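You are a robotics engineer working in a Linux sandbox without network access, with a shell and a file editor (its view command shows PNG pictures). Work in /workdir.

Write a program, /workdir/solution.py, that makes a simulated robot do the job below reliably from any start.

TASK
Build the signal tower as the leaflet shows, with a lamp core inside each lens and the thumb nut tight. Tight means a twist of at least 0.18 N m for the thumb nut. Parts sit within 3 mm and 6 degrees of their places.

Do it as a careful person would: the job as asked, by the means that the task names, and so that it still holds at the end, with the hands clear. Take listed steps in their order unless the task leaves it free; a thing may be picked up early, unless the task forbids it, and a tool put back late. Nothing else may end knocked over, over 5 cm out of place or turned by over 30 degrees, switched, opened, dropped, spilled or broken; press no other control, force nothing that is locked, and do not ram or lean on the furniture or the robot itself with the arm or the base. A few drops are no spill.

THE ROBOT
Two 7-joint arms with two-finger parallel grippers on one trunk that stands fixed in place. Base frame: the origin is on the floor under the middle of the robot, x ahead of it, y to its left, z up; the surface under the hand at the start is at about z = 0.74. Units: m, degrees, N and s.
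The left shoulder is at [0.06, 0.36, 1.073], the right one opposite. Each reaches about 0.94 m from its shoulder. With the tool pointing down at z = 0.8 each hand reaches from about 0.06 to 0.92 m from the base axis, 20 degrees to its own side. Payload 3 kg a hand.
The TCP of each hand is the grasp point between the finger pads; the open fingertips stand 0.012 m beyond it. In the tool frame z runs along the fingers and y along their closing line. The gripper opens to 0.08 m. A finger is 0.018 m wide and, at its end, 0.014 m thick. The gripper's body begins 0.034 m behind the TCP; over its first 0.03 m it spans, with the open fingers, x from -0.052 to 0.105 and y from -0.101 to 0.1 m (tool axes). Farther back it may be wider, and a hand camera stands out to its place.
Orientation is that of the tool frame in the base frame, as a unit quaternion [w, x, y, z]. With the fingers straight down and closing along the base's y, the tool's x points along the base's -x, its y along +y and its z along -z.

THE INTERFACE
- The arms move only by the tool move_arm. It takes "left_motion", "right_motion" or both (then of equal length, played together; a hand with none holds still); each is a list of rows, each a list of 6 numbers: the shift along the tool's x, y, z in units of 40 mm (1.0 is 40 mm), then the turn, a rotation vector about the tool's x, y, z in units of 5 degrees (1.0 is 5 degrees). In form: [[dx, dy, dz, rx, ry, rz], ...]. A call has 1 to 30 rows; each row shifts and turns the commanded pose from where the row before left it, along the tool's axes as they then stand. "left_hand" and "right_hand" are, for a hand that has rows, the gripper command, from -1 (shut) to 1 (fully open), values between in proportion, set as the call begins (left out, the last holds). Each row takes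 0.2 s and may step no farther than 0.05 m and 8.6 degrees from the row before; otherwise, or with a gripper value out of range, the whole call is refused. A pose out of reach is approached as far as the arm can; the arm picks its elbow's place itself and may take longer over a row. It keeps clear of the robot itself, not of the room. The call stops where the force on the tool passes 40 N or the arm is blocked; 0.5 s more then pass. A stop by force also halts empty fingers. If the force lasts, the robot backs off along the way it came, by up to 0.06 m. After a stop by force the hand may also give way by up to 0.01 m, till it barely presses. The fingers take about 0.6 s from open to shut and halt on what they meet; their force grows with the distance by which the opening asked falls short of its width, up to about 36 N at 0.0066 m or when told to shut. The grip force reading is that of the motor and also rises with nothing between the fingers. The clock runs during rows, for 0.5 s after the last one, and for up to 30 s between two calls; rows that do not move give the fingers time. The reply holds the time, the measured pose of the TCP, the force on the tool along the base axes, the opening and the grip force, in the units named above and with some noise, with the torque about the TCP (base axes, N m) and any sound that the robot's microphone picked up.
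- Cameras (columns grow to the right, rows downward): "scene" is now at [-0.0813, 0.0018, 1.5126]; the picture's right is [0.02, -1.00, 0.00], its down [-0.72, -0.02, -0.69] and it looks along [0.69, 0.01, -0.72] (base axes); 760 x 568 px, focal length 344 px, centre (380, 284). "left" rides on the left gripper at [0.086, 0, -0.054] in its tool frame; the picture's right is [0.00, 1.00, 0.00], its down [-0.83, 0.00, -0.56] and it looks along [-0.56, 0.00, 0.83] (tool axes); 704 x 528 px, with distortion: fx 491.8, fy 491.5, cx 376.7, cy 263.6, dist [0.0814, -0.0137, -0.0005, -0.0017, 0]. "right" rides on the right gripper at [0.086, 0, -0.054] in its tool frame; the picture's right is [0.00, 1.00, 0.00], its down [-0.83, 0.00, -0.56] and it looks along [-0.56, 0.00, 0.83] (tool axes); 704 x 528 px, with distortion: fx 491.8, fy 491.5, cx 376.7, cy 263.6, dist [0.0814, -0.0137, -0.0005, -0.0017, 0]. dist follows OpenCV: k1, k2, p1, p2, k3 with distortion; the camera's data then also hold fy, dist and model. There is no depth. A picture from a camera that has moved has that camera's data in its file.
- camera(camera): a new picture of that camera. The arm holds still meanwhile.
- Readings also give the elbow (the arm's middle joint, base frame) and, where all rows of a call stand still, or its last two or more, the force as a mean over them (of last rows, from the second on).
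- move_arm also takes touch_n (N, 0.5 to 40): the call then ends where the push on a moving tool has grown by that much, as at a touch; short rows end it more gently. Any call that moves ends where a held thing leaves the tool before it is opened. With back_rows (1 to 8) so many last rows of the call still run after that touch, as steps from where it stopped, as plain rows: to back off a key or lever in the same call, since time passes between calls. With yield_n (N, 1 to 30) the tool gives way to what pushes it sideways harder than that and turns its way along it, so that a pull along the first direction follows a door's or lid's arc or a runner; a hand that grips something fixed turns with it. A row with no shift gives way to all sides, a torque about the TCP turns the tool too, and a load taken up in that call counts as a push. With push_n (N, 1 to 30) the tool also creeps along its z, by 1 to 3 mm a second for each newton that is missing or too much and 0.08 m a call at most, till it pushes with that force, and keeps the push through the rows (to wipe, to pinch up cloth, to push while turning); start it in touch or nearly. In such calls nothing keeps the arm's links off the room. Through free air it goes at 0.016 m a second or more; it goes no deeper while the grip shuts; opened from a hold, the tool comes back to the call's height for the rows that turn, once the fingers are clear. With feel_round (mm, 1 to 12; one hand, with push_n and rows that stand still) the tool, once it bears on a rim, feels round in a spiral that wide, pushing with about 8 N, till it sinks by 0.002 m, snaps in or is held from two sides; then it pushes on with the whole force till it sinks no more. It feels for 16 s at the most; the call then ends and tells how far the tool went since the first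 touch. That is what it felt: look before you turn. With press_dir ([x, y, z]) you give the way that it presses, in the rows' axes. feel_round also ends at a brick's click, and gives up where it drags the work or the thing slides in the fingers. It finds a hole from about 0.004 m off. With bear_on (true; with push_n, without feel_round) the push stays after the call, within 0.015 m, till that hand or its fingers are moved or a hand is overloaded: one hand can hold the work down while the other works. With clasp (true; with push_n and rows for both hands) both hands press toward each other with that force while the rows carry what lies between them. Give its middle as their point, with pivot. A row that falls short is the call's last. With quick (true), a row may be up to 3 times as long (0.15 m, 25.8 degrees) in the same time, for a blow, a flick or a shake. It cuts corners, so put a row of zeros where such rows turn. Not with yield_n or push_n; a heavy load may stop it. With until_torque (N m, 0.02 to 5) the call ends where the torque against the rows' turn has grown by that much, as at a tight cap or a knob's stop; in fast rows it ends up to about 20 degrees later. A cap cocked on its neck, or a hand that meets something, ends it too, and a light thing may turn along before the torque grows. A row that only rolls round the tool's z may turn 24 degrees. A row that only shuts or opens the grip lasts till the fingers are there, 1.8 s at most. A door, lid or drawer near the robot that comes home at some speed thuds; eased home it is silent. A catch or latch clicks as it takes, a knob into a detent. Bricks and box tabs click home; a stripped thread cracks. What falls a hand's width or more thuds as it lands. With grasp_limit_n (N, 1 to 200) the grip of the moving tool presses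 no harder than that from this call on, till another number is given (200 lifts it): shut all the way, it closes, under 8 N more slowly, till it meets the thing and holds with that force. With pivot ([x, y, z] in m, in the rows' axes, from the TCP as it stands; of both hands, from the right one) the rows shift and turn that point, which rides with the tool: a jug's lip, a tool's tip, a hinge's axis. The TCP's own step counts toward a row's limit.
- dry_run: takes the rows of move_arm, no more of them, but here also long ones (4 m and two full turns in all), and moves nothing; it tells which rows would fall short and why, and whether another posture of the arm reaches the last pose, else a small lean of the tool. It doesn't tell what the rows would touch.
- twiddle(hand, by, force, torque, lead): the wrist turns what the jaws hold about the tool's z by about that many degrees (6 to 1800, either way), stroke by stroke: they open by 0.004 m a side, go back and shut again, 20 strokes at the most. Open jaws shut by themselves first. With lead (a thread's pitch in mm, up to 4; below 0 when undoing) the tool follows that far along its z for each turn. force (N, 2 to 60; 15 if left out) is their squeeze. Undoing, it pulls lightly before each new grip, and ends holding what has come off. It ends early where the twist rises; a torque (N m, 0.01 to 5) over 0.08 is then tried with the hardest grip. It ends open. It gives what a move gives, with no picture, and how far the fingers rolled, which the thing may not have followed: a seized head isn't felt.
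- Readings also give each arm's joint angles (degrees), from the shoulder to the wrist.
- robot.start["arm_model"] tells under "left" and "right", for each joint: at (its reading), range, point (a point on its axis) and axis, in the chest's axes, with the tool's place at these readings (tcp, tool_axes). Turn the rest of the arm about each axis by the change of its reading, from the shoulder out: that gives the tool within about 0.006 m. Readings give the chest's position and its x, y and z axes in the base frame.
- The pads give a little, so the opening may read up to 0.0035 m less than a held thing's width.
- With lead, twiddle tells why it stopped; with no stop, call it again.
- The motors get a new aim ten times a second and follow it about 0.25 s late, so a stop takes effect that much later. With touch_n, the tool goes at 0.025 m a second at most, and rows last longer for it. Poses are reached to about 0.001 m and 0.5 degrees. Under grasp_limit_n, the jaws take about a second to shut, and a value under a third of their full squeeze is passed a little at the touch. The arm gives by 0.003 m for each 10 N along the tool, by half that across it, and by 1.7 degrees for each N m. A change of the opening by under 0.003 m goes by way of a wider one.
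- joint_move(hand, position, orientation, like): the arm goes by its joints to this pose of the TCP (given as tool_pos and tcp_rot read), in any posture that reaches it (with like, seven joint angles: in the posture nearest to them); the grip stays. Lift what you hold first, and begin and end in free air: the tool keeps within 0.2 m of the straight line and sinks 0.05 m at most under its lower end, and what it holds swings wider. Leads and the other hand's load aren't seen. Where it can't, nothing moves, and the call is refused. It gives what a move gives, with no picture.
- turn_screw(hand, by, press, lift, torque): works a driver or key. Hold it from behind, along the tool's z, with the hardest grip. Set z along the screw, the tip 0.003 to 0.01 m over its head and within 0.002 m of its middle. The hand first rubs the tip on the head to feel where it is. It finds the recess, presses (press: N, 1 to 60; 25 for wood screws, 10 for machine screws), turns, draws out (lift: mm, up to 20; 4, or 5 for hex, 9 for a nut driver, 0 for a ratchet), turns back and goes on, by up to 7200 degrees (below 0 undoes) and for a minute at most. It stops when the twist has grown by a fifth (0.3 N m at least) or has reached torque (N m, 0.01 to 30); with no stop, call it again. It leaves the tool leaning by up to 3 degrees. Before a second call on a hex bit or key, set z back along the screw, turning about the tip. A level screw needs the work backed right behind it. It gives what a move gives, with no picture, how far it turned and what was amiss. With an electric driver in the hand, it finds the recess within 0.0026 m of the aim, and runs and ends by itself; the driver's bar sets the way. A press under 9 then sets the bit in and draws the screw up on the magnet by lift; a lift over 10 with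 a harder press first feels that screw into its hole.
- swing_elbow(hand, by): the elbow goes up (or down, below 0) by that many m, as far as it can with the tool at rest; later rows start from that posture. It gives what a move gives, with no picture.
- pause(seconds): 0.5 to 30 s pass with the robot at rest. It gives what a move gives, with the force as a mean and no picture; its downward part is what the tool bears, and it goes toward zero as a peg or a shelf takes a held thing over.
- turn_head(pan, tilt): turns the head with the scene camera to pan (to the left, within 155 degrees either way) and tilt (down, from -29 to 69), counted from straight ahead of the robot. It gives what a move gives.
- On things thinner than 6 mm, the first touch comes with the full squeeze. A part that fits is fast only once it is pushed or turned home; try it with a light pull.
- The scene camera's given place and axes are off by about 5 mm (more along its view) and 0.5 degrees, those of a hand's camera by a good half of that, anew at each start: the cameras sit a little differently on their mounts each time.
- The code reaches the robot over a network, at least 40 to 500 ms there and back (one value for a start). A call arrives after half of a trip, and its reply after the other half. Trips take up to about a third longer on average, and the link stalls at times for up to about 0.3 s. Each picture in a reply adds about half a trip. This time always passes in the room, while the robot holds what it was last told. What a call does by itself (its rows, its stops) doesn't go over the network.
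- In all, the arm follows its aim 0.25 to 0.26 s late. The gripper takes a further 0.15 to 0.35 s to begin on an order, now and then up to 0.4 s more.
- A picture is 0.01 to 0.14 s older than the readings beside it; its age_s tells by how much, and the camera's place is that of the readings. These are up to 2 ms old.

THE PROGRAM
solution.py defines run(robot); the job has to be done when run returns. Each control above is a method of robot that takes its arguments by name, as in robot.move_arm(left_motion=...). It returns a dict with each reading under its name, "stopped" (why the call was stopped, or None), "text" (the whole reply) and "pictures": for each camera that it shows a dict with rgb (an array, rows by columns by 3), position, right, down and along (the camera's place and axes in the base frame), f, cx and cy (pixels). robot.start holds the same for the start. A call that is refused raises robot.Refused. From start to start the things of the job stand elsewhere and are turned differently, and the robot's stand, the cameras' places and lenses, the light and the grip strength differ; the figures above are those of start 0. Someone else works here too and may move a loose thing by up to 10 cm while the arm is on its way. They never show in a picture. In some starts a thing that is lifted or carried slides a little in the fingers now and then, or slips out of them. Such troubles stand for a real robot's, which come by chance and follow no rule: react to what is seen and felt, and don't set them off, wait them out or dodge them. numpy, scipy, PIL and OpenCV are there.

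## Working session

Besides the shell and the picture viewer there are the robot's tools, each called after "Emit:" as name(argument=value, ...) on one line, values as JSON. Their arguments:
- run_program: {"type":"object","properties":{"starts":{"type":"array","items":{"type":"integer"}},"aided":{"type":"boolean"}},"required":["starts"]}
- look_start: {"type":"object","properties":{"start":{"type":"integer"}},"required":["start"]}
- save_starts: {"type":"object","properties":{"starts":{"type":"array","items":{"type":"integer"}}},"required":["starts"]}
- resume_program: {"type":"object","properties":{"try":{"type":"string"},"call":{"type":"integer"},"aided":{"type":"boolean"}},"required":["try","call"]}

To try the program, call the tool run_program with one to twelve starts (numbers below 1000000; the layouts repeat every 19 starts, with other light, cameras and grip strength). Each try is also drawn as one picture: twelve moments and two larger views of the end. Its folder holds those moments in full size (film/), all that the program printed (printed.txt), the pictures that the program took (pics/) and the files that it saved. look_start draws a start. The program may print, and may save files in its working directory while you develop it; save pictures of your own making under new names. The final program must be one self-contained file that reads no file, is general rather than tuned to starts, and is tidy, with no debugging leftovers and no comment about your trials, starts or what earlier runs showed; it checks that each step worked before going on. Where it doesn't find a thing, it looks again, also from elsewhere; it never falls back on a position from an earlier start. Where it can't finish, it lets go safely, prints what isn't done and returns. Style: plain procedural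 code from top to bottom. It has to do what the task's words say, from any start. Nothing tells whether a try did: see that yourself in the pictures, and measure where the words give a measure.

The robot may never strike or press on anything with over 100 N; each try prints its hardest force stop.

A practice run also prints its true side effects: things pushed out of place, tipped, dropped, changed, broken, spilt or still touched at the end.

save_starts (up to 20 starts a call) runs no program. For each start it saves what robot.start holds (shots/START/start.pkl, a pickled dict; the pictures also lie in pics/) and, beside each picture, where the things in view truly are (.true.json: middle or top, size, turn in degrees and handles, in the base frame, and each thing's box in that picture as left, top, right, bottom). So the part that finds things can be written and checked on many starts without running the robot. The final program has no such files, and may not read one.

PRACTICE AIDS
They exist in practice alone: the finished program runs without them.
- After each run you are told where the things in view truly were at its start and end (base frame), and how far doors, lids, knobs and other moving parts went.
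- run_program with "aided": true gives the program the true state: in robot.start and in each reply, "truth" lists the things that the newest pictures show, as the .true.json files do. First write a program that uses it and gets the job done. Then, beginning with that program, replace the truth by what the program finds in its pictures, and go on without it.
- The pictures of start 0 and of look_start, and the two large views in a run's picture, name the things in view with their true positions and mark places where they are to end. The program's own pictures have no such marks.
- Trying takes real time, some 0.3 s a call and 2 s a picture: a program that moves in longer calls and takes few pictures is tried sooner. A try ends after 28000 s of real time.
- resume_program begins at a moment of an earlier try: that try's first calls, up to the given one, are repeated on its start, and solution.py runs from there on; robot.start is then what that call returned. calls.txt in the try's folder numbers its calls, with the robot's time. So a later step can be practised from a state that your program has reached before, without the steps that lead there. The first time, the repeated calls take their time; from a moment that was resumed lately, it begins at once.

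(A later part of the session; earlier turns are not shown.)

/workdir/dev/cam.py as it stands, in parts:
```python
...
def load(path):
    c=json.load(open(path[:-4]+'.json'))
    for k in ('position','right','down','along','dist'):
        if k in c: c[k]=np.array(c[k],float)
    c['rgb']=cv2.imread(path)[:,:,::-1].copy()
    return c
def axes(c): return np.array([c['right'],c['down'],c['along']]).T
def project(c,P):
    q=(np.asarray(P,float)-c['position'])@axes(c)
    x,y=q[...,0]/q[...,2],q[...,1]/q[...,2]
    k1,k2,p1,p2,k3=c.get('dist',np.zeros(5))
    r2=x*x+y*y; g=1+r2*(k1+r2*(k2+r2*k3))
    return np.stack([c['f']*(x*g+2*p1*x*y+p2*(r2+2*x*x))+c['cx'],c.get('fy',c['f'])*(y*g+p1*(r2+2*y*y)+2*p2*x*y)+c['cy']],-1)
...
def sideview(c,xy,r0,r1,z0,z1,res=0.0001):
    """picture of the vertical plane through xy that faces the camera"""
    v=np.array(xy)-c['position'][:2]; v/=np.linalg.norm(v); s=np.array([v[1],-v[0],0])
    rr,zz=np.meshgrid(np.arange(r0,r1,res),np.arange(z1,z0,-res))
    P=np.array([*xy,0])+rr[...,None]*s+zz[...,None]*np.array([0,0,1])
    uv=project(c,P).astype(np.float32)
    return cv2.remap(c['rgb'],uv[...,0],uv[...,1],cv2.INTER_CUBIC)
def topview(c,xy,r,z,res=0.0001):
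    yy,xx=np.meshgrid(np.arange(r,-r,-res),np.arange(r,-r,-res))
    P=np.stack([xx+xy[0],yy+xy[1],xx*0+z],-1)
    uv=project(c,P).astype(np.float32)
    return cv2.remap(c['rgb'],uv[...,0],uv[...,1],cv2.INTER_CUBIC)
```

```bash
cd /workdir; python3 - <<'EOF'
import sys; sys.path.insert(0,'dev')
from cam import *
from scipy.spatial.transform import Rotation as Rot
np.set_printoptions(precision=4,suppress=True,linewidth=160)
for i in range(6):
    s=pickle.load(open(f'shots/{i}/start.pkl','rb'))
    for h in ('left','right'):
        c=s['pictures'][h]; q=s[h+'_tcp_rot']; R=Rot.from_quat(q[1:]+q[:1]).as_matrix()
        m=s['arm_model'][h]
        print(i,h,R.T@(c['position']-s[h+'_tool_pos']),np.array(m['tool_axes'])@(c['position']-m['tcp']-np.array(s['chest position'])),np.array(m['tool_axes'])@c['along'],s['chest position'])
P='runs/003_start0/pics/'
ims=[]
for n in ['007','014','020','027','033','063','067']:
    k=load(P+n+'_left.png'); ims.append(np.vstack([topview(k,(0.648,0.075),0.055,0.748,0.0004),topview(k,(0.648,0.075),0.011,0.928,0.00008)[:275,:275]]))
cv2.imwrite('/tmp/a.png',np.hstack(ims)[:,:,::-1])
EOF
```

```text
0 left [ 0.086  -0.0003 -0.0544] [ 0.086   0.0001 -0.0544] [-0.5626 -0.0003  0.8268] [-0.0002, -0.0001, 1.0731]
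0 right [ 0.0867  0.0005 -0.0539] [ 0.0864  0.0008 -0.0536] [-0.5625 -0.0002  0.8268] [-0.0002, -0.0001, 1.0731]
1 left [ 0.086   0.     -0.0543] [ 0.0861  0.0001 -0.0543] [-0.5633 -0.0003  0.8262] [0.0001, 0.0001, 1.0731]
1 right [ 0.087   0.     -0.0536] [ 0.0871  0.0001 -0.0534] [-0.5633 -0.0001  0.8263] [0.0001, 0.0001, 1.0731]
2 left [ 0.0864 -0.0002 -0.0548] [ 0.0864 -0.0002 -0.055 ] [-0.5621  0.0004  0.8271] [0.0, -0.0, 1.0727]
2 right [ 0.0857  0.0007 -0.0536] [ 0.0858  0.0007 -0.0537] [-0.562   0.0006  0.8271] [0.0, -0.0, 1.0727]
3 left [ 0.0864  0.0003 -0.0548] [ 0.0862  0.0002 -0.0549] [-0.5623 -0.0006  0.8269] [-0.0001, 0.0001, 1.0729]
3 right [ 0.0858 -0.001  -0.0534] [ 0.0858 -0.0011 -0.0535] [-0.5623 -0.0004  0.8269] [-0.0001, 0.0001, 1.0729]
4 left [ 0.0863  0.0005 -0.0547] [ 0.0862  0.0005 -0.0544] [-0.5615 -0.      0.8274] [-0.0001, -0.0001, 1.0731]
4 right [ 0.0859 -0.0008 -0.0534] [ 0.0859 -0.0006 -0.0533] [-0.5616  0.      0.8274] [-0.0001, -0.0001, 1.0731]
5 left [ 0.0862  0.0003 -0.0545] [ 0.0859  0.0003 -0.0546] [-0.5623  0.0003  0.827 ] [-0.0002, 0.0, 1.073]
5 right [ 0.0864 -0.0006 -0.0538] [ 0.0862 -0.0006 -0.0537] [-0.5623  0.0004  0.8269] [-0.0002, 0.0, 1.073]
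```

View /tmp/a.png

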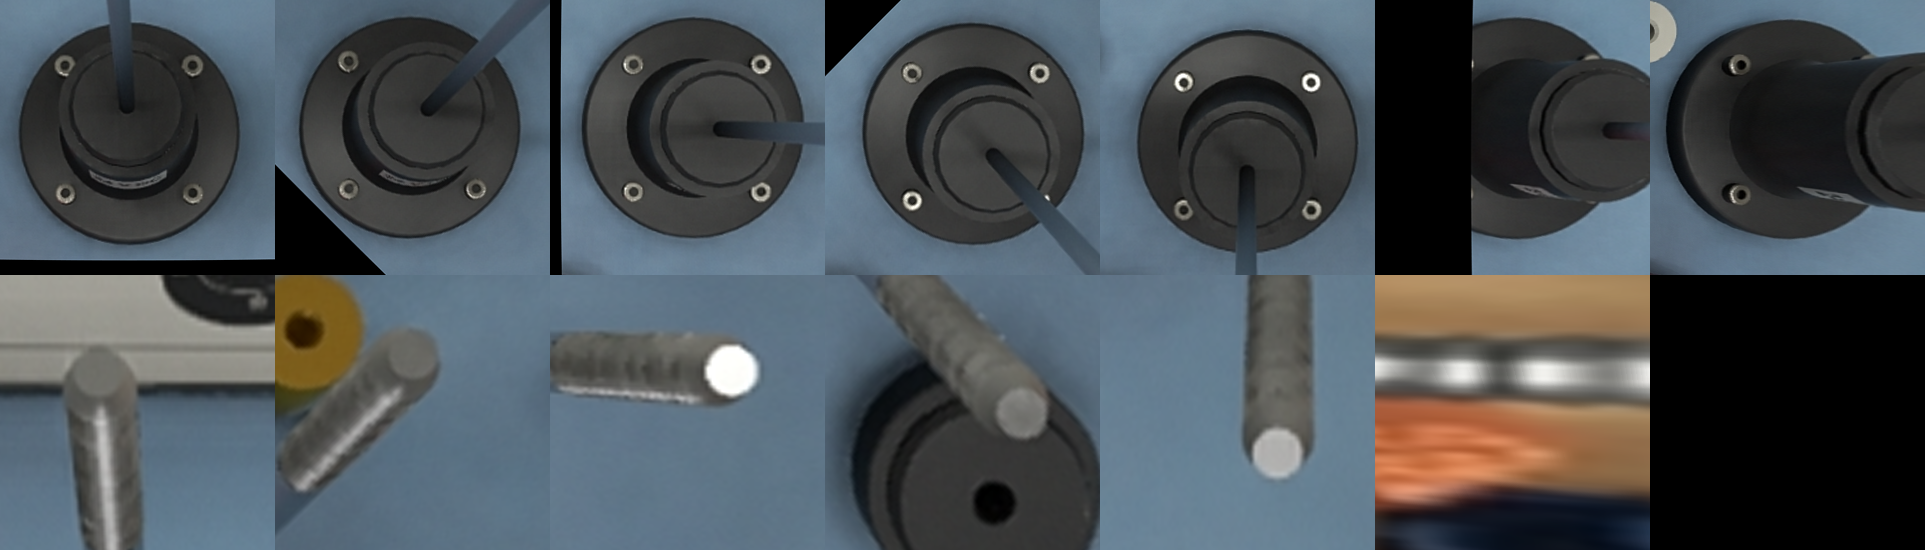

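```bash
cd /workdir; cat > dev/fit0.py <<'EOF'
import sys; sys.path.insert(0,'dev')
from cam import *
from scipy.spatial.transform import Rotation as Rot
from scipy.optimize import least_squares
from scipy.ndimage import map_coordinates, gaussian_filter1d
np.set_printoptions(precision=4,suppress=True,linewidth=160)
def mounted(c,m):
    A=axes(c); U,_,V=np.linalg.svd(A); A=U@V
    d=dict(c); d['position']=c['position']+A@m[:3]; B=A@Rot.from_rotvec(m[3:]).as_matrix()
    d['right'],d['down'],d['along']=B.T
    return d
def edges(c,uv,nrm,k):
    s=np.arange(-k-3,k+3.01,0.5)
    P=(uv[:,None]+s[None,:,None]*nrm[:,None]).astype(np.float32)
    prof=cv2.remap(c['rgb'].astype(np.float32),P[...,0],P[...,1],cv2.INTER_LINEAR,borderMode=cv2.BORDER_REPLICATE)
    g=np.linalg.norm(gaussian_filter1d(prof,1.5,axis=1,order=1),axis=2)*2
    w=g*np.exp(-0.5*(s/k)**2); w[:,:6]=0; w[:,-6:]=0
    w[:,1:-1]*=(g[:,1:-1]>=g[:,:-2])&(g[:,1:-1]>=g[:,2:])
    j=np.clip(w.argmax(1),1,len(s)-2); i=np.arange(len(j))
    a,b,d=g[i,j-1],g[i,j],g[i,j+1]
    off=s[j]+0.25*(a-d)/np.minimum(a-2*b+d,-1e-6)
    ok=(w[i,j]>0)&(uv[:,0]>3)&(uv[:,1]>3)&(uv[:,0]<700)&(uv[:,1]<524)
    return off,b*ok
if __name__=='__main__':
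    P='runs/003_start0/pics/'
    cs=[load(P+n+'_left.png') for n in ['007','014','020','027','033','063','067']]
    tp=np.array([0.655,0.072,0.98])+np.array([[-1.9,-0.7,-3.3],[-0.3,-0.5,-1],[-0.6,0,-0.1],[-0.2,0.4,-1.1],[-0.2,-0.2,-0.5]])/1000
    for c,p in zip(cs,tp): print(axes(c).T@(c['position']-p))
    # hand-picked seeds, refined on the pictures
    S=[[(65,66),(193,66),(65,194),(193,194)],[(348,61),None,(348,189),(476,189)],[(633,64),(761,64),(633,192),(761,192)],[(912,73),(1039,73),(912,201),None],[(1184,82),(1311,82),(1184,210),(1311,210)],[None]*4,[(1739,65),None,(1739,194),None]]
    T=[(99,372),(412,352),(731,371),(1021,412),(1277,452),None,None]
    obs=[]
    for i,c in enumerate(cs):
        for j,s in enumerate(S[i]+[T[i]]):
            if s is None: continue
            if j<4: X=np.array([0.648+0.055-s[1]*0.0004,0.075+0.055-(s[0]-275*i)*0.0004,0.748]); r=0.0017
            else: X=np.array([0.648+0.011-(s[1]-275)*0.00008,0.075+0.011-(s[0]-275*i)*0.00008,0.928]); r=0.002
            a=np.linspace(0,2*np.pi,24,endpoint=False); E=np.c_[np.cos(a),np.sin(a),0*a]
            for it in range(3):
                uv=project(c,X+r*E); n=project(c,X+r*1.01*E)-uv; sc=np.linalg.norm(n,axis=1); n/=sc[:,None]
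                off,w=edges(c,uv,n,1.5); tg=uv+n*off[:,None]
                f=least_squares(lambda v:((project(c,X+[v[0]/1e3,v[1]/1e3,0]+(r+v[2]/1e3)*E)-tg)*n).sum(1)*(w>2),np.zeros(3),loss='cauchy',f_scale=0.3)
                X=X+[f.x[0]/1e3,f.x[1]/1e3,0]; r+=f.x[2]/1e3
            obs.append((i,j,project(c,X)))
    def res(v):
        m=v[:6]/1e3; x,y,zt,zs,d,yaw=v[6:]/1e3
        pts=[np.array([x+d*np.cos(a+yaw),y+d*np.sin(a+yaw),zs]) for a in np.radians([45,-45,135,-135])]+[np.array([x,y,zt])]
        return np.concatenate([project(mounted(cs[i],m),pts[j])-uv for i,j,uv in obs])
    f=least_squares(res,np.r_[np.zeros(6),648,75,928,748,36,0],loss='soft_l1',f_scale=0.5)
    print(f.x, np.sqrt(np.diag(np.linalg.inv(f.jac.T@f.jac)))*0.3)
    for (i,j,_),r in zip(obs,f.fun.reshape(-1,2)): print(i,j,np.round(r,2),end='; ')
    np.save('dev/mount0L.npy',f.x[:6]/1e3)
    m=f.x[:6]/1e3
    ims=[]
    for c in cs[5:]:
        im=sideview(mounted(c,m),f.x[6:8]/1e3,-0.05,0.05,0.72,0.80,0.000125)
        ims.append(im)
    im=sideview(mounted(cs[5],m),f.x[6:8]/1e3,-0.008,0.008,0.90,0.932,0.00005); ims.append(im)
    cv2.imwrite('/tmp/a.png',(255*(np.hstack([i[:640] for i in ims])/255.)**0.6)[:,:,::-1])
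EOF
python3 dev/fit0.py
```

```text
[-0.0005 -0.0406 -0.0938]
[-0.0001 -0.0405 -0.0938]
[ 0.0005 -0.0403 -0.0935]
[ 0.0003 -0.0404 -0.0938]
[ 0.0002 -0.0405 -0.0936]
[ -2.2151  -1.4339  -3.0093   1.7072  -6.7316   4.514  648.127   74.9478 929.8875 749.9811  36.0077  -6.1482] [0.8404 1.5313 3.5339 3.5841 5.2465 7.7188 0.0948 0.0883 2.4053 0.6893 0.4338 9.692 ]
0 0 [-0.03  0.1 ]; 0 1 [0.13 0.16]; 0 2 [0.19 0.24]; 0 3 [0.16 0.2 ]; 0 4 [-0.08 -0.  ]; 1 0 [-0.13  0.06]; 1 2 [-0.2   0.04]; 1 3 [0.04 0.15]; 1 4 [-0.4   0.22]; 2 0 [-0.17 -0.42]; 2 1 [-0.1  -0.19]; 2 2 [-0.16 -0.37]; 2 3 [-0.13 -0.31]; 2 4 [-0.34 -0.26]; 3 0 [-0.05 -0.04]; 3 1 [-0.12 -0.04]; 3 2 [-0.12  0.08]; 3 4 [ 0.11 -0.12]; 4 0 [-0.08 -0.02]; 4 1 [0.06 0.03]; 4 2 [0.2  0.11]; 4 3 [0.05 0.1 ]; 4 4 [0.45 0.15]; 6 0 [ 0.47 -0.15]; 6 2 [0.42 0.12]; [ WARN:0@2.824] global loadsave.cpp:1063 imwrite_ Unsupported depth image for selected encoder is fallbacked to CV_8U.
```

View /tmp/a.png

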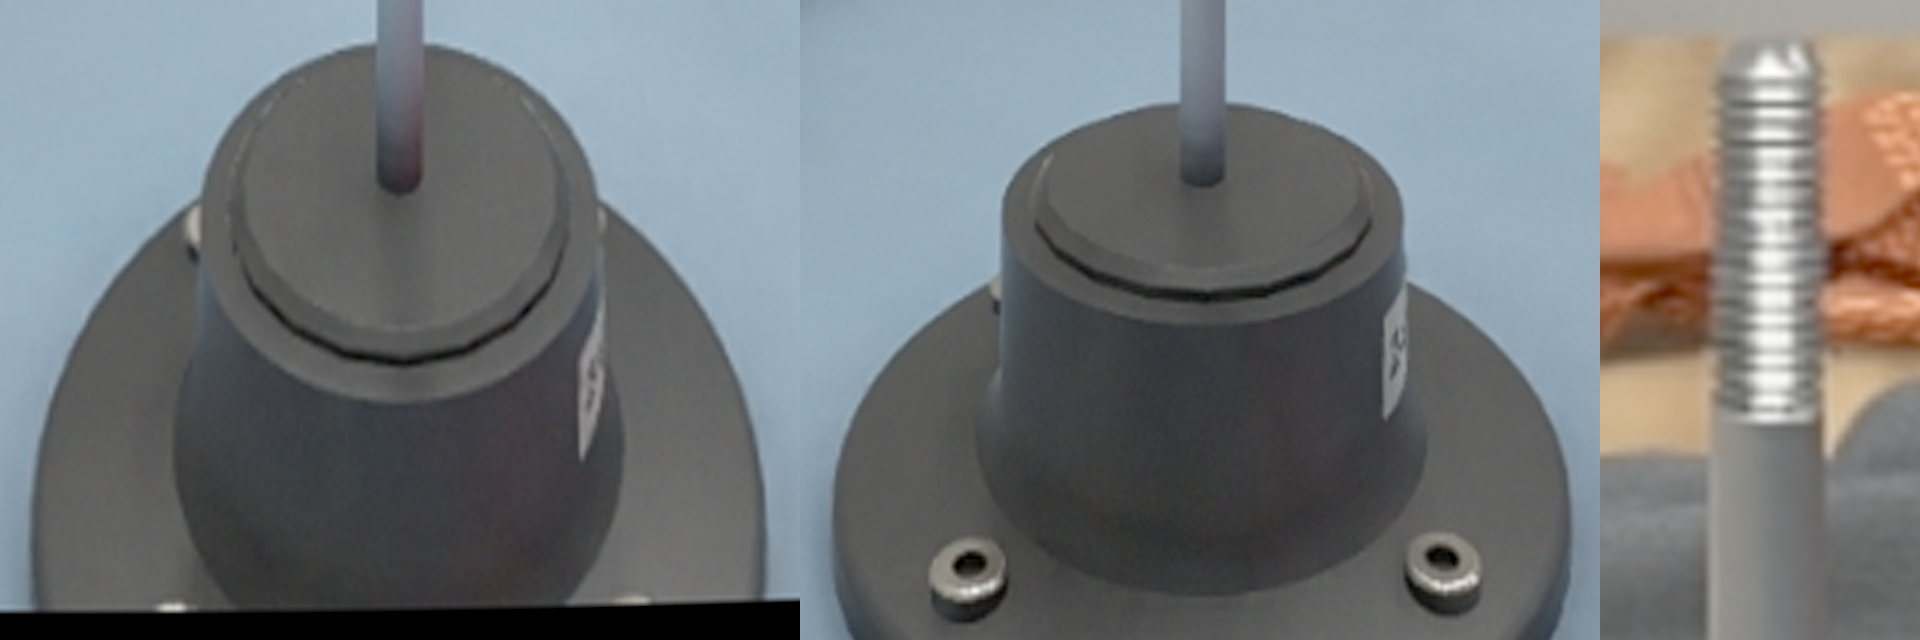

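```bash
cd /workdir; grep -E '^go|=====' runs/004_start0/printed.txt | sed -E 's/ t [0-9.]+ \[[^]]*\]//' | head -64 | cut -c1-130; grep -m1 -B3 -A3 'passed its limit' runs/004_start0/printed.txt | cut -c1-260
```

```text
go left [0.62 0.3  0.98] err [-1.3 -1.2 -1.6] [-0.08 -0.2  -0.11] [1.0, 0.2, 0.0] 0.0801
go right [ 0.62 -0.15  0.98] err [ 0.8  1.1 -0.3] [-0.1  -0.28  0.34] [-0.1, 0.9, 0.1] 0.0801
===== lamp core
go left [0.683 0.151 0.98 ] err [-0.3  0.3  0.4] [0.23 0.11 0.11] [0.0, -0.5, 0.0] 0.0443
go left [0.683 0.151 0.8  ] err [-0.5 -0.2  0.1] [0.23 0.11 0.  ] [-0.1, -0.3, -0.2] 0.0443
go left [0.6834 0.1512 0.7999] err [-0.  -0.5  0.1] [0.23 0.11 0.  ] [-0.2, 0.3, 0.3] 0.0443
go left [0.6834 0.1512 0.7629] err [ 0.3 -1.3  0.5] [0.23 0.11 0.  ] [-0.7, 0.4, 0.2] 0.0443
go left [0.6828 0.152  0.7626] err [ 0.3 -1.4  0.8] [0.23 0.11 0.  ] [-0.4, -0.4, -0.7] 0.0443
go left [0.6828 0.152  0.9826] err [2.8 3.4 0.7] [0.   0.11 0.  ] [0.5, 0.1, 0.1] 0.0215
go left [0.65  0.075 0.97 ] err [ 1.4  1.2 -1.7] [0.11 0.   0.  ] [0.0, 0.3, -0.2] 0.0215
go left [0.65  0.075 0.96 ] err [ 1.2 -0.2 -0.1] [0. 0. 0.] [-1.1, -0.3, 0.2] 0.0215
go left [0.649  0.0752 0.9601] err [ 1.3 -0.4  0. ] [0. 0. 0.] [-0.4, 0.6, -0.8] 0.0215
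go left [0.649  0.0752 0.9421] err [-0.2  0.3  9.1] [0.   0.11 0.  ] [0.5, 1.7, -0.3] 0.0215
go left [0.6463 0.075  0.887 ] err [-0.1  0.4  8.6] [ 0.   -0.11  0.  ] [-0.7, 1.3, 0.4] 0.0203
go left [0.6473 0.0751 0.98  ] err [ 0.5 -0.5  0. ] [0. 0. 0.] [0.2, 0.4, -1.4] 0.0386
go left [0.62 0.3  0.98] err [ 0.8 -1.6  0.2] [-0.05 -0.23 -0.18] [-0.5, -1.3, 1.0] 0.08
===== green lens
go right [ 0.742 -0.179  0.98 ] err [ 0.1  0.5 -0.1] [ 0.11 -0.46 -0.11] [-0.3, 0.0, 0.5] 0.072
go right [ 0.742 -0.179  0.8  ] err [ 2.9  2.  -2.1] [ 0.   -0.11  0.23] [-0.5, -0.1, 0.4] 0.072
go right [ 0.7397 -0.1806  0.8017] err [ 2.   2.4 -1.6] [ 0.   -0.23  0.23] [0.2, 1.0, -0.3] 0.072
go right [ 0.7399 -0.1812  0.8016] err [ 1.9  3.  -1.4] [ 0.   -0.23  0.23] [-0.7, -0.9, 0.7] 0.072
go right [ 0.7401 -0.1819  0.8014] err [ 1.6  2.2 -1.3] [ 0.   -0.23  0.23] [-0.3, 0.7, 0.2] 0.072
go right [ 0.7403 -0.1813  0.8014] err [ 1.4  1.7 -1.4] [ 0.   -0.23  0.23] [-0.4, 0.3, 0.5] 0.072
go right [ 0.7403 -0.1813  0.7714] err [ 1.9  0.8 -2.6] [ 0.   -0.11  0.23] [-0.9, -0.2, 0.6] 0.072
go right [ 0.7402 -0.1801  0.7723] err [ 2.1  1.3 -1.2] [ 0.   -0.23  0.23] [-0.7, -0.4, -0.5] 0.072
go right [ 0.7399 -0.1803  0.7714] err [ 2.4  2.3 -1.5] [ 0.   -0.23  0.23] [-0.1, 0.5, 0.0] 0.072
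go right [ 0.7397 -0.1811  0.7715] err [ 2.4  1.4 -1.6] [ 0.   -0.23  0.23] [-0.1, -0.2, 0.3] 0.072
go right [ 0.7396 -0.1805  0.7716] err [ 2.4  0.9 -1.7] [ 0.   -0.23  0.23] [-0.4, 0.6, -0.4] 0.072
go right [ 0.7396 -0.1805  0.9916] err [ 2.8  2.3 -0.8] [ 0.   -0.11  0.11] [0.5, 0.1, 0.5] 0.0492
go right [0.65  0.075 0.977] err [-0.1  1.1 -1.3] [ 0.   -0.23  0.11] [0.3, -0.8, 0.5] 0.0492
go right [0.65  0.075 0.967] err [-0.7  0.8 -2.1] [ 0.11 -0.23  0.23] [0.0, -0.2, 0.3] 0.0492
go right [0.6506 0.0744 0.9687] err [ 0.1  1.1 -2. ] [ 0.   -0.23  0.23] [0.5, 0.7, 0.5] 0.0492
go right [0.65   0.074  0.9689] err [-0.4  0.6 -2.1] [ 0.   -0.23  0.23] [0.2, 0.4, -0.4] 0.0492
go right [0.6503 0.0743 0.9691] err [-0.6  0.  -1.4] [ 0.   -0.23  0.23] [-0.9, 0.6, -0.1] 0.0492
go right [0.6506 0.0748 0.9685] err [ 0.2  0.6 -1.9] [ 0.   -0.23  0.23] [-0.5, 0.3, 0.6] 0.0492
go right [0.6506 0.0748 0.9505] err [-0.3  0.5 -1.4] [ 0.11 -0.23  0.23] [-0.6, -0.9, -0.3] 0.0492
go right [0.6506 0.0748 0.8884] err [0.1 1.2 7.1] [ 0.34 -0.57  0.11] [0.3, 0.4, 0.8] 0.0492
go right [0.6506 0.0761 0.98  ] err [-2.7 -0.6 -0.2] [ 0.11  0.34 -0.11] [-0.8, 0.3, 0.3] 0.0659
go right [ 0.62 -0.15  0.98] err [ 2.1 -2.3  0.3] [ 0.15  0.28 -0.08] [0.5, -0.5, 0.6] 0.0798
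===== divider disc
go right [ 0.516 -0.022  0.98 ] err [0.3 0.1 0.4] [ 0.    0.11 -0.34] [0.3, -0.2, -0.6] 0.0719
go right [ 0.516 -0.022  0.8  ] err [-4.9 -0.1  2.1] [0.   0.23 0.  ] [0.6, 1.2, -0.1] 0.0719
go right [ 0.5199 -0.0219  0.7983] err [-4.3  0.   2. ] [ 0.11  0.11 -0.11] [-0.6, -0.5, 0.2] 0.0719
go right [ 0.5199 -0.0219  0.7518] err [-2.2 -1.   0.7] [ 0.11  0.23 -0.11] [-2.2, -1.2, 4.1] 0.0719
go right [ 0.5163 -0.0222  0.7533] err [-0.2  0.8  0.1] [0.11 0.11 0.  ] [-0.4, 0.5, 0.8] 0.0719
go right [ 0.5163 -0.0227  0.7534] err [-0.1 -0.7  0.1] [ 0.11  0.11 -0.11] [0.2, 0.1, -0.3] 0.0719
go right [ 0.5161 -0.0215  0.7534] err [ 0.1 -1.  -0.1] [0.11 0.23 0.  ] [0.5, 0.1, 0.0] 0.0719
go right [ 0.5159 -0.0211  0.7535] err [ 0.1 -0.2 -1.1] [ 0.    0.11 -0.11] [0.7, 0.6, 0.4] 0.0719
go right [ 0.5159 -0.0211  0.9735] err [ 2.8 -1.3 -1.3] [-0.46  0.23 -0.11] [0.3, 0.4, -0.9] 0.0498
go right [0.65   0.075  0.9605] err [ 2.1 -0.2 -1.9] [-0.46  0.23  0.  ] [-0.5, -0.5, -1.0] 0.0498
go right [0.65   0.075  0.9505] err [ 1.8 -2.1 -0.6] [-0.34  0.11 -0.11] [0.2, 0.7, 0.2] 0.0498
go right [0.6486 0.0767 0.951 ] err [ 2.  -0.9 -0.8] [-0.46  0.23 -0.11] [1.0, -0.2, 0.4] 0.0498
go right [0.6481 0.076  0.9512] err [ 1.6 -0.1 -1. ] [-0.46  0.23 -0.11] [-0.2, 0.1, -0.3] 0.0498
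go right [0.6483 0.0753 0.9515] err [ 1.5 -0.5 -0.3] [-0.46  0.23 -0.11] [-0.1, 0.1, -0.1] 0.0498
go right [0.6483 0.0753 0.9335] err [0.6 0.7 6. ] [-0.46  0.23 -0.11] [-0.3, 0.8, -1.4] 0.0497
go right [0.649  0.0755 0.887 ] err [0.1 0.  8.5] [0. 0. 0.] [1.3, -0.8, 0.2] 0.049
go right [0.6492 0.0755 0.98  ] err [0.6 1.1 1.5] [0. 0. 0.] [-0.8, 0.0, 0.7] 0.0664
go right [ 0.62 -0.15  0.98] err [-1.2  2.5  1.7] [0.15 0.03 0.18] [0.6, 1.3, -0.4] 0.0796
===== lamp core
go right [ 0.7   -0.115  0.98 ] err [-1.1  0.3 -0.4] [-0.11 -0.11  0.11] [-0.3, 0.7, 0.3] 0.0438
go right [ 0.7   -0.115  0.8  ] err [0.3 0.3 0.4] [-0.11 -0.11  0.11] [-0.2, -0.1, 0.6] 0.0438
go right [ 0.7   -0.115  0.763] err [ 0.3 -0.7 -0.6] [-0.11 -0.11  0.11] [-0.3, -0.1, 0.2] 0.0438
go right [ 0.6998 -0.1144  0.7635] err [ 0.3 -0.3 -0.1] [-0.11 -0.11  0.11] [0.0, -0.5, -0.8] 0.0438
go right [ 0.6998 -0.1144  0.9835] err [ 1.4 -4.5  0.6] [-0.11 -0.11  0.11] [0.6, -0.1, 0.1] 0.0213
go right [ 0.516 -0.022  0.98 ] err [0.3 0.1 0.4] [ 0.    0.11 -0.34] t 90.3 [35.6, 9.4, 1.0, 120.6, -0.2, 50.1, 37.0] [0.3, -0.2, -0.6] 0.0719
go right [ 0.516 -0.022  0.8  ] err [-4.9 -0.1  2.1] [0.   0.23 0.  ] t 92.0 [38.2, 28.7, -1.3, 123.5, 1.7, 28.0, 35.6] [0.6, 1.2, -0.1] 0.0719
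go right [ 0.5199 -0.0219  0.7983] err [-4.3  0.   2. ] [ 0.11  0.11 -0.11] t 93.3 [38.0, 29.4, -1.3, 122.7, 1.7, 28.0, 35.4] [-0.6, -0.5, 0.2] 0.0719
stopped stopped in row 3 (right hand): the force on the tool passed its limit at 40 N (the readings are from after the stop); the commanded pose is now the measured one
go right [ 0.5199 -0.0219  0.7518] err [-2.2 -1.   0.7] [ 0.11  0.23 -0.11] t 95.0 [37.5, 36.2, -1.0, 120.5, 1.8, 23.4, 35.1] [-2.2, -1.2, 4.1] 0.0719
go right [ 0.5163 -0.0222  0.7533] err [-0.2  0.8  0.1] [0.11 0.11 0.  ] t 96.3 [37.8, 36.0, -1.0, 120.7, 1.8, 23.5, 35.3] [-0.4, 0.5, 0.8] 0.0719
go right [ 0.5163 -0.0227  0.7534] err [-0.1 -0.7  0.1] [ 0.11  0.11 -0.11] t 97.6 [37.6, 35.9, -1.0, 120.9, 1.8, 23.3, 35.1] [0.2, 0.1, -0.3] 0.0719
```

Emit:
save_starts(starts=[19,20,21,22,23,24,25,26,27,28,29,30,31,32,33,34,35,36,37,38])

```text
shots/19: start.pkl, pics/000_scene.true.json, pics/000_right.true.json, pics/000_left.true.json
shots/20: start.pkl, pics/000_scene.true.json, pics/000_right.true.json, pics/000_left.true.json
shots/21: start.pkl, pics/000_scene.true.json, pics/000_right.true.json, pics/000_left.true.json
shots/22: start.pkl, pics/000_scene.true.json, pics/000_right.true.json, pics/000_left.true.json
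shots/23: start.pkl, pics/000_scene.true.json, pics/000_right.true.json, pics/000_left.true.json
shots/24: start.pkl, pics/000_scene.true.json, pics/000_right.true.json, pics/000_left.true.json
shots/25: start.pkl, pics/000_scene.true.json, pics/000_right.true.json, pics/000_left.true.json
shots/26: start.pkl, pics/000_scene.true.json, pics/000_right.true.json, pics/000_left.true.json
shots/27: start.pkl, pics/000_scene.true.json, pics/000_right.true.json, pics/000_left.true.json
shots/28: start.pkl, pics/000_scene.true.json, pics/000_right.true.json, pics/000_left.true.json
shots/29: start.pkl, pics/000_scene.true.json, pics/000_right.true.json, pics/000_left.true.json
shots/30: start.pkl, pics/000_scene.true.json, pics/000_right.true.json, pics/000_left.true.json
shots/31: start.pkl, pics/000_scene.true.json, pics/000_right.true.json, pics/000_left.true.json
shots/32: start.pkl, pics/000_scene.true.json, pics/000_right.true.json, pics/000_left.true.json
shots/33: start.pkl, pics/000_scene.true.json, pics/000_right.true.json, pics/000_left.true.json
shots/34: start.pkl, pics/000_scene.true.json, pics/000_right.true.json, pics/000_left.true.json
shots/35: start.pkl, pics/000_scene.true.json, pics/000_right.true.json, pics/000_left.true.json
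shots/36: start.pkl, pics/000_scene.true.json, pics/000_right.true.json, pics/000_left.true.json
shots/37: start.pkl, pics/000_scene.true.json, pics/000_right.true.json, pics/000_left.true.json
shots/38: start.pkl, pics/000_scene.true.json, pics/000_right.true.json, pics/000_left.true.json
```

```bash
cd /workdir; python3 - <<'EOF'
import sys; sys.path.insert(0,'dev')
from cam import *
import collections
np.set_printoptions(precision=2,suppress=True,linewidth=160)
D=collections.defaultdict(list); crops=collections.defaultdict(list); tabs=[]
for i in range(39):
    s=pickle.load(open(f'shots/{i}/start.pkl','rb'))
    for h in ('left','right'):
        c=s['pictures'][h]; im=c['rgb'].astype(float)
        m=(im[...,2]>1.2*im[...,0])&(im[...,2]>1.08*im[...,1])&(im[...,2]>50)
        tab=np.median(im[m],0); tabs.append(tab)
        for t in json.load(open(f'shots/{i}/pics/000_{h}.true.json'))['things']:
            if 'size' not in t or t['name'] in('leaflet',) or 'plug' in t['name']: continue
            r=t['size'][0]/2*(0.93 if 'lens' in t['name'] else 0.65); a=np.linspace(0,6.28,30)
            uv=project(c,np.c_[t['centre'][0]+r*np.cos(a),t['centre'][1]+r*np.sin(a),a*0+t['foot_top_z'][1]])
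            if uv.min()<15 or uv[:,0].max()>690 or uv[:,1].max()>400: continue
            col=np.median(im[uv[:,1].round().astype(int),uv[:,0].round().astype(int)],0)
            D[t['name']].append(col/tab*[95,125,160])
            u,v=project(c,t['centre']).round().astype(int)
            crops[t['name']].append(cv2.getRectSubPix(c['rgb'],(84,84),(float(u),float(v)))[::-1,::-1])
print('table',np.percentile(tabs,[0,50,100],axis=0), np.percentile(np.array(tabs)[:,2]/np.array(tabs)[:,0],[0,50,100]))
for k,v in D.items(): print(k,len(v),np.percentile(v,[0,10,50,90,100],axis=0).round().astype(int).tolist())
rows=[]
for k,v in crops.items():
    v=(v*3)[:32] if k in('divider disc','top cover','buzzer') else (v*3)[:16]
    for j in range(0,len(v),16): rows.append(np.hstack(v[j:j+16]))
cv2.imwrite('/tmp/a.png',np.vstack(rows)[:,:,::-1])
EOF
```

```text
table [[ 85.  102.  116. ]
 [108.5 134.  155.5]
 [135.  161.  187. ]] [1.27 1.43 1.61]
lamp core 117 [[84, 93, 105], [126, 142, 164], [190, 202, 214], [201, 214, 223], [223, 237, 244]]
orange lens 31 [[79, 71, 44], [87, 79, 46], [112, 107, 72], [165, 124, 100], [188, 138, 146]]
divider disc 67 [[42, 46, 51], [45, 48, 53], [54, 58, 64], [67, 72, 78], [81, 87, 96]]
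top cover 39 [[34, 35, 38], [39, 43, 47], [45, 48, 53], [51, 54, 60], [56, 60, 66]]
thumb nut 48 [[61, 64, 27], [105, 87, 30], [123, 101, 38], [155, 132, 52], [198, 172, 77]]
green lens 41 [[21, 75, 51], [26, 83, 58], [48, 117, 84], [60, 129, 102], [73, 141, 126]]
buzzer 29 [[119, 128, 138], [122, 132, 144], [125, 135, 148], [133, 143, 155], [135, 146, 160]]
red lens 32 [[73, 30, 39], [86, 39, 47], [103, 51, 62], [137, 72, 89], [147, 83, 103]]
```

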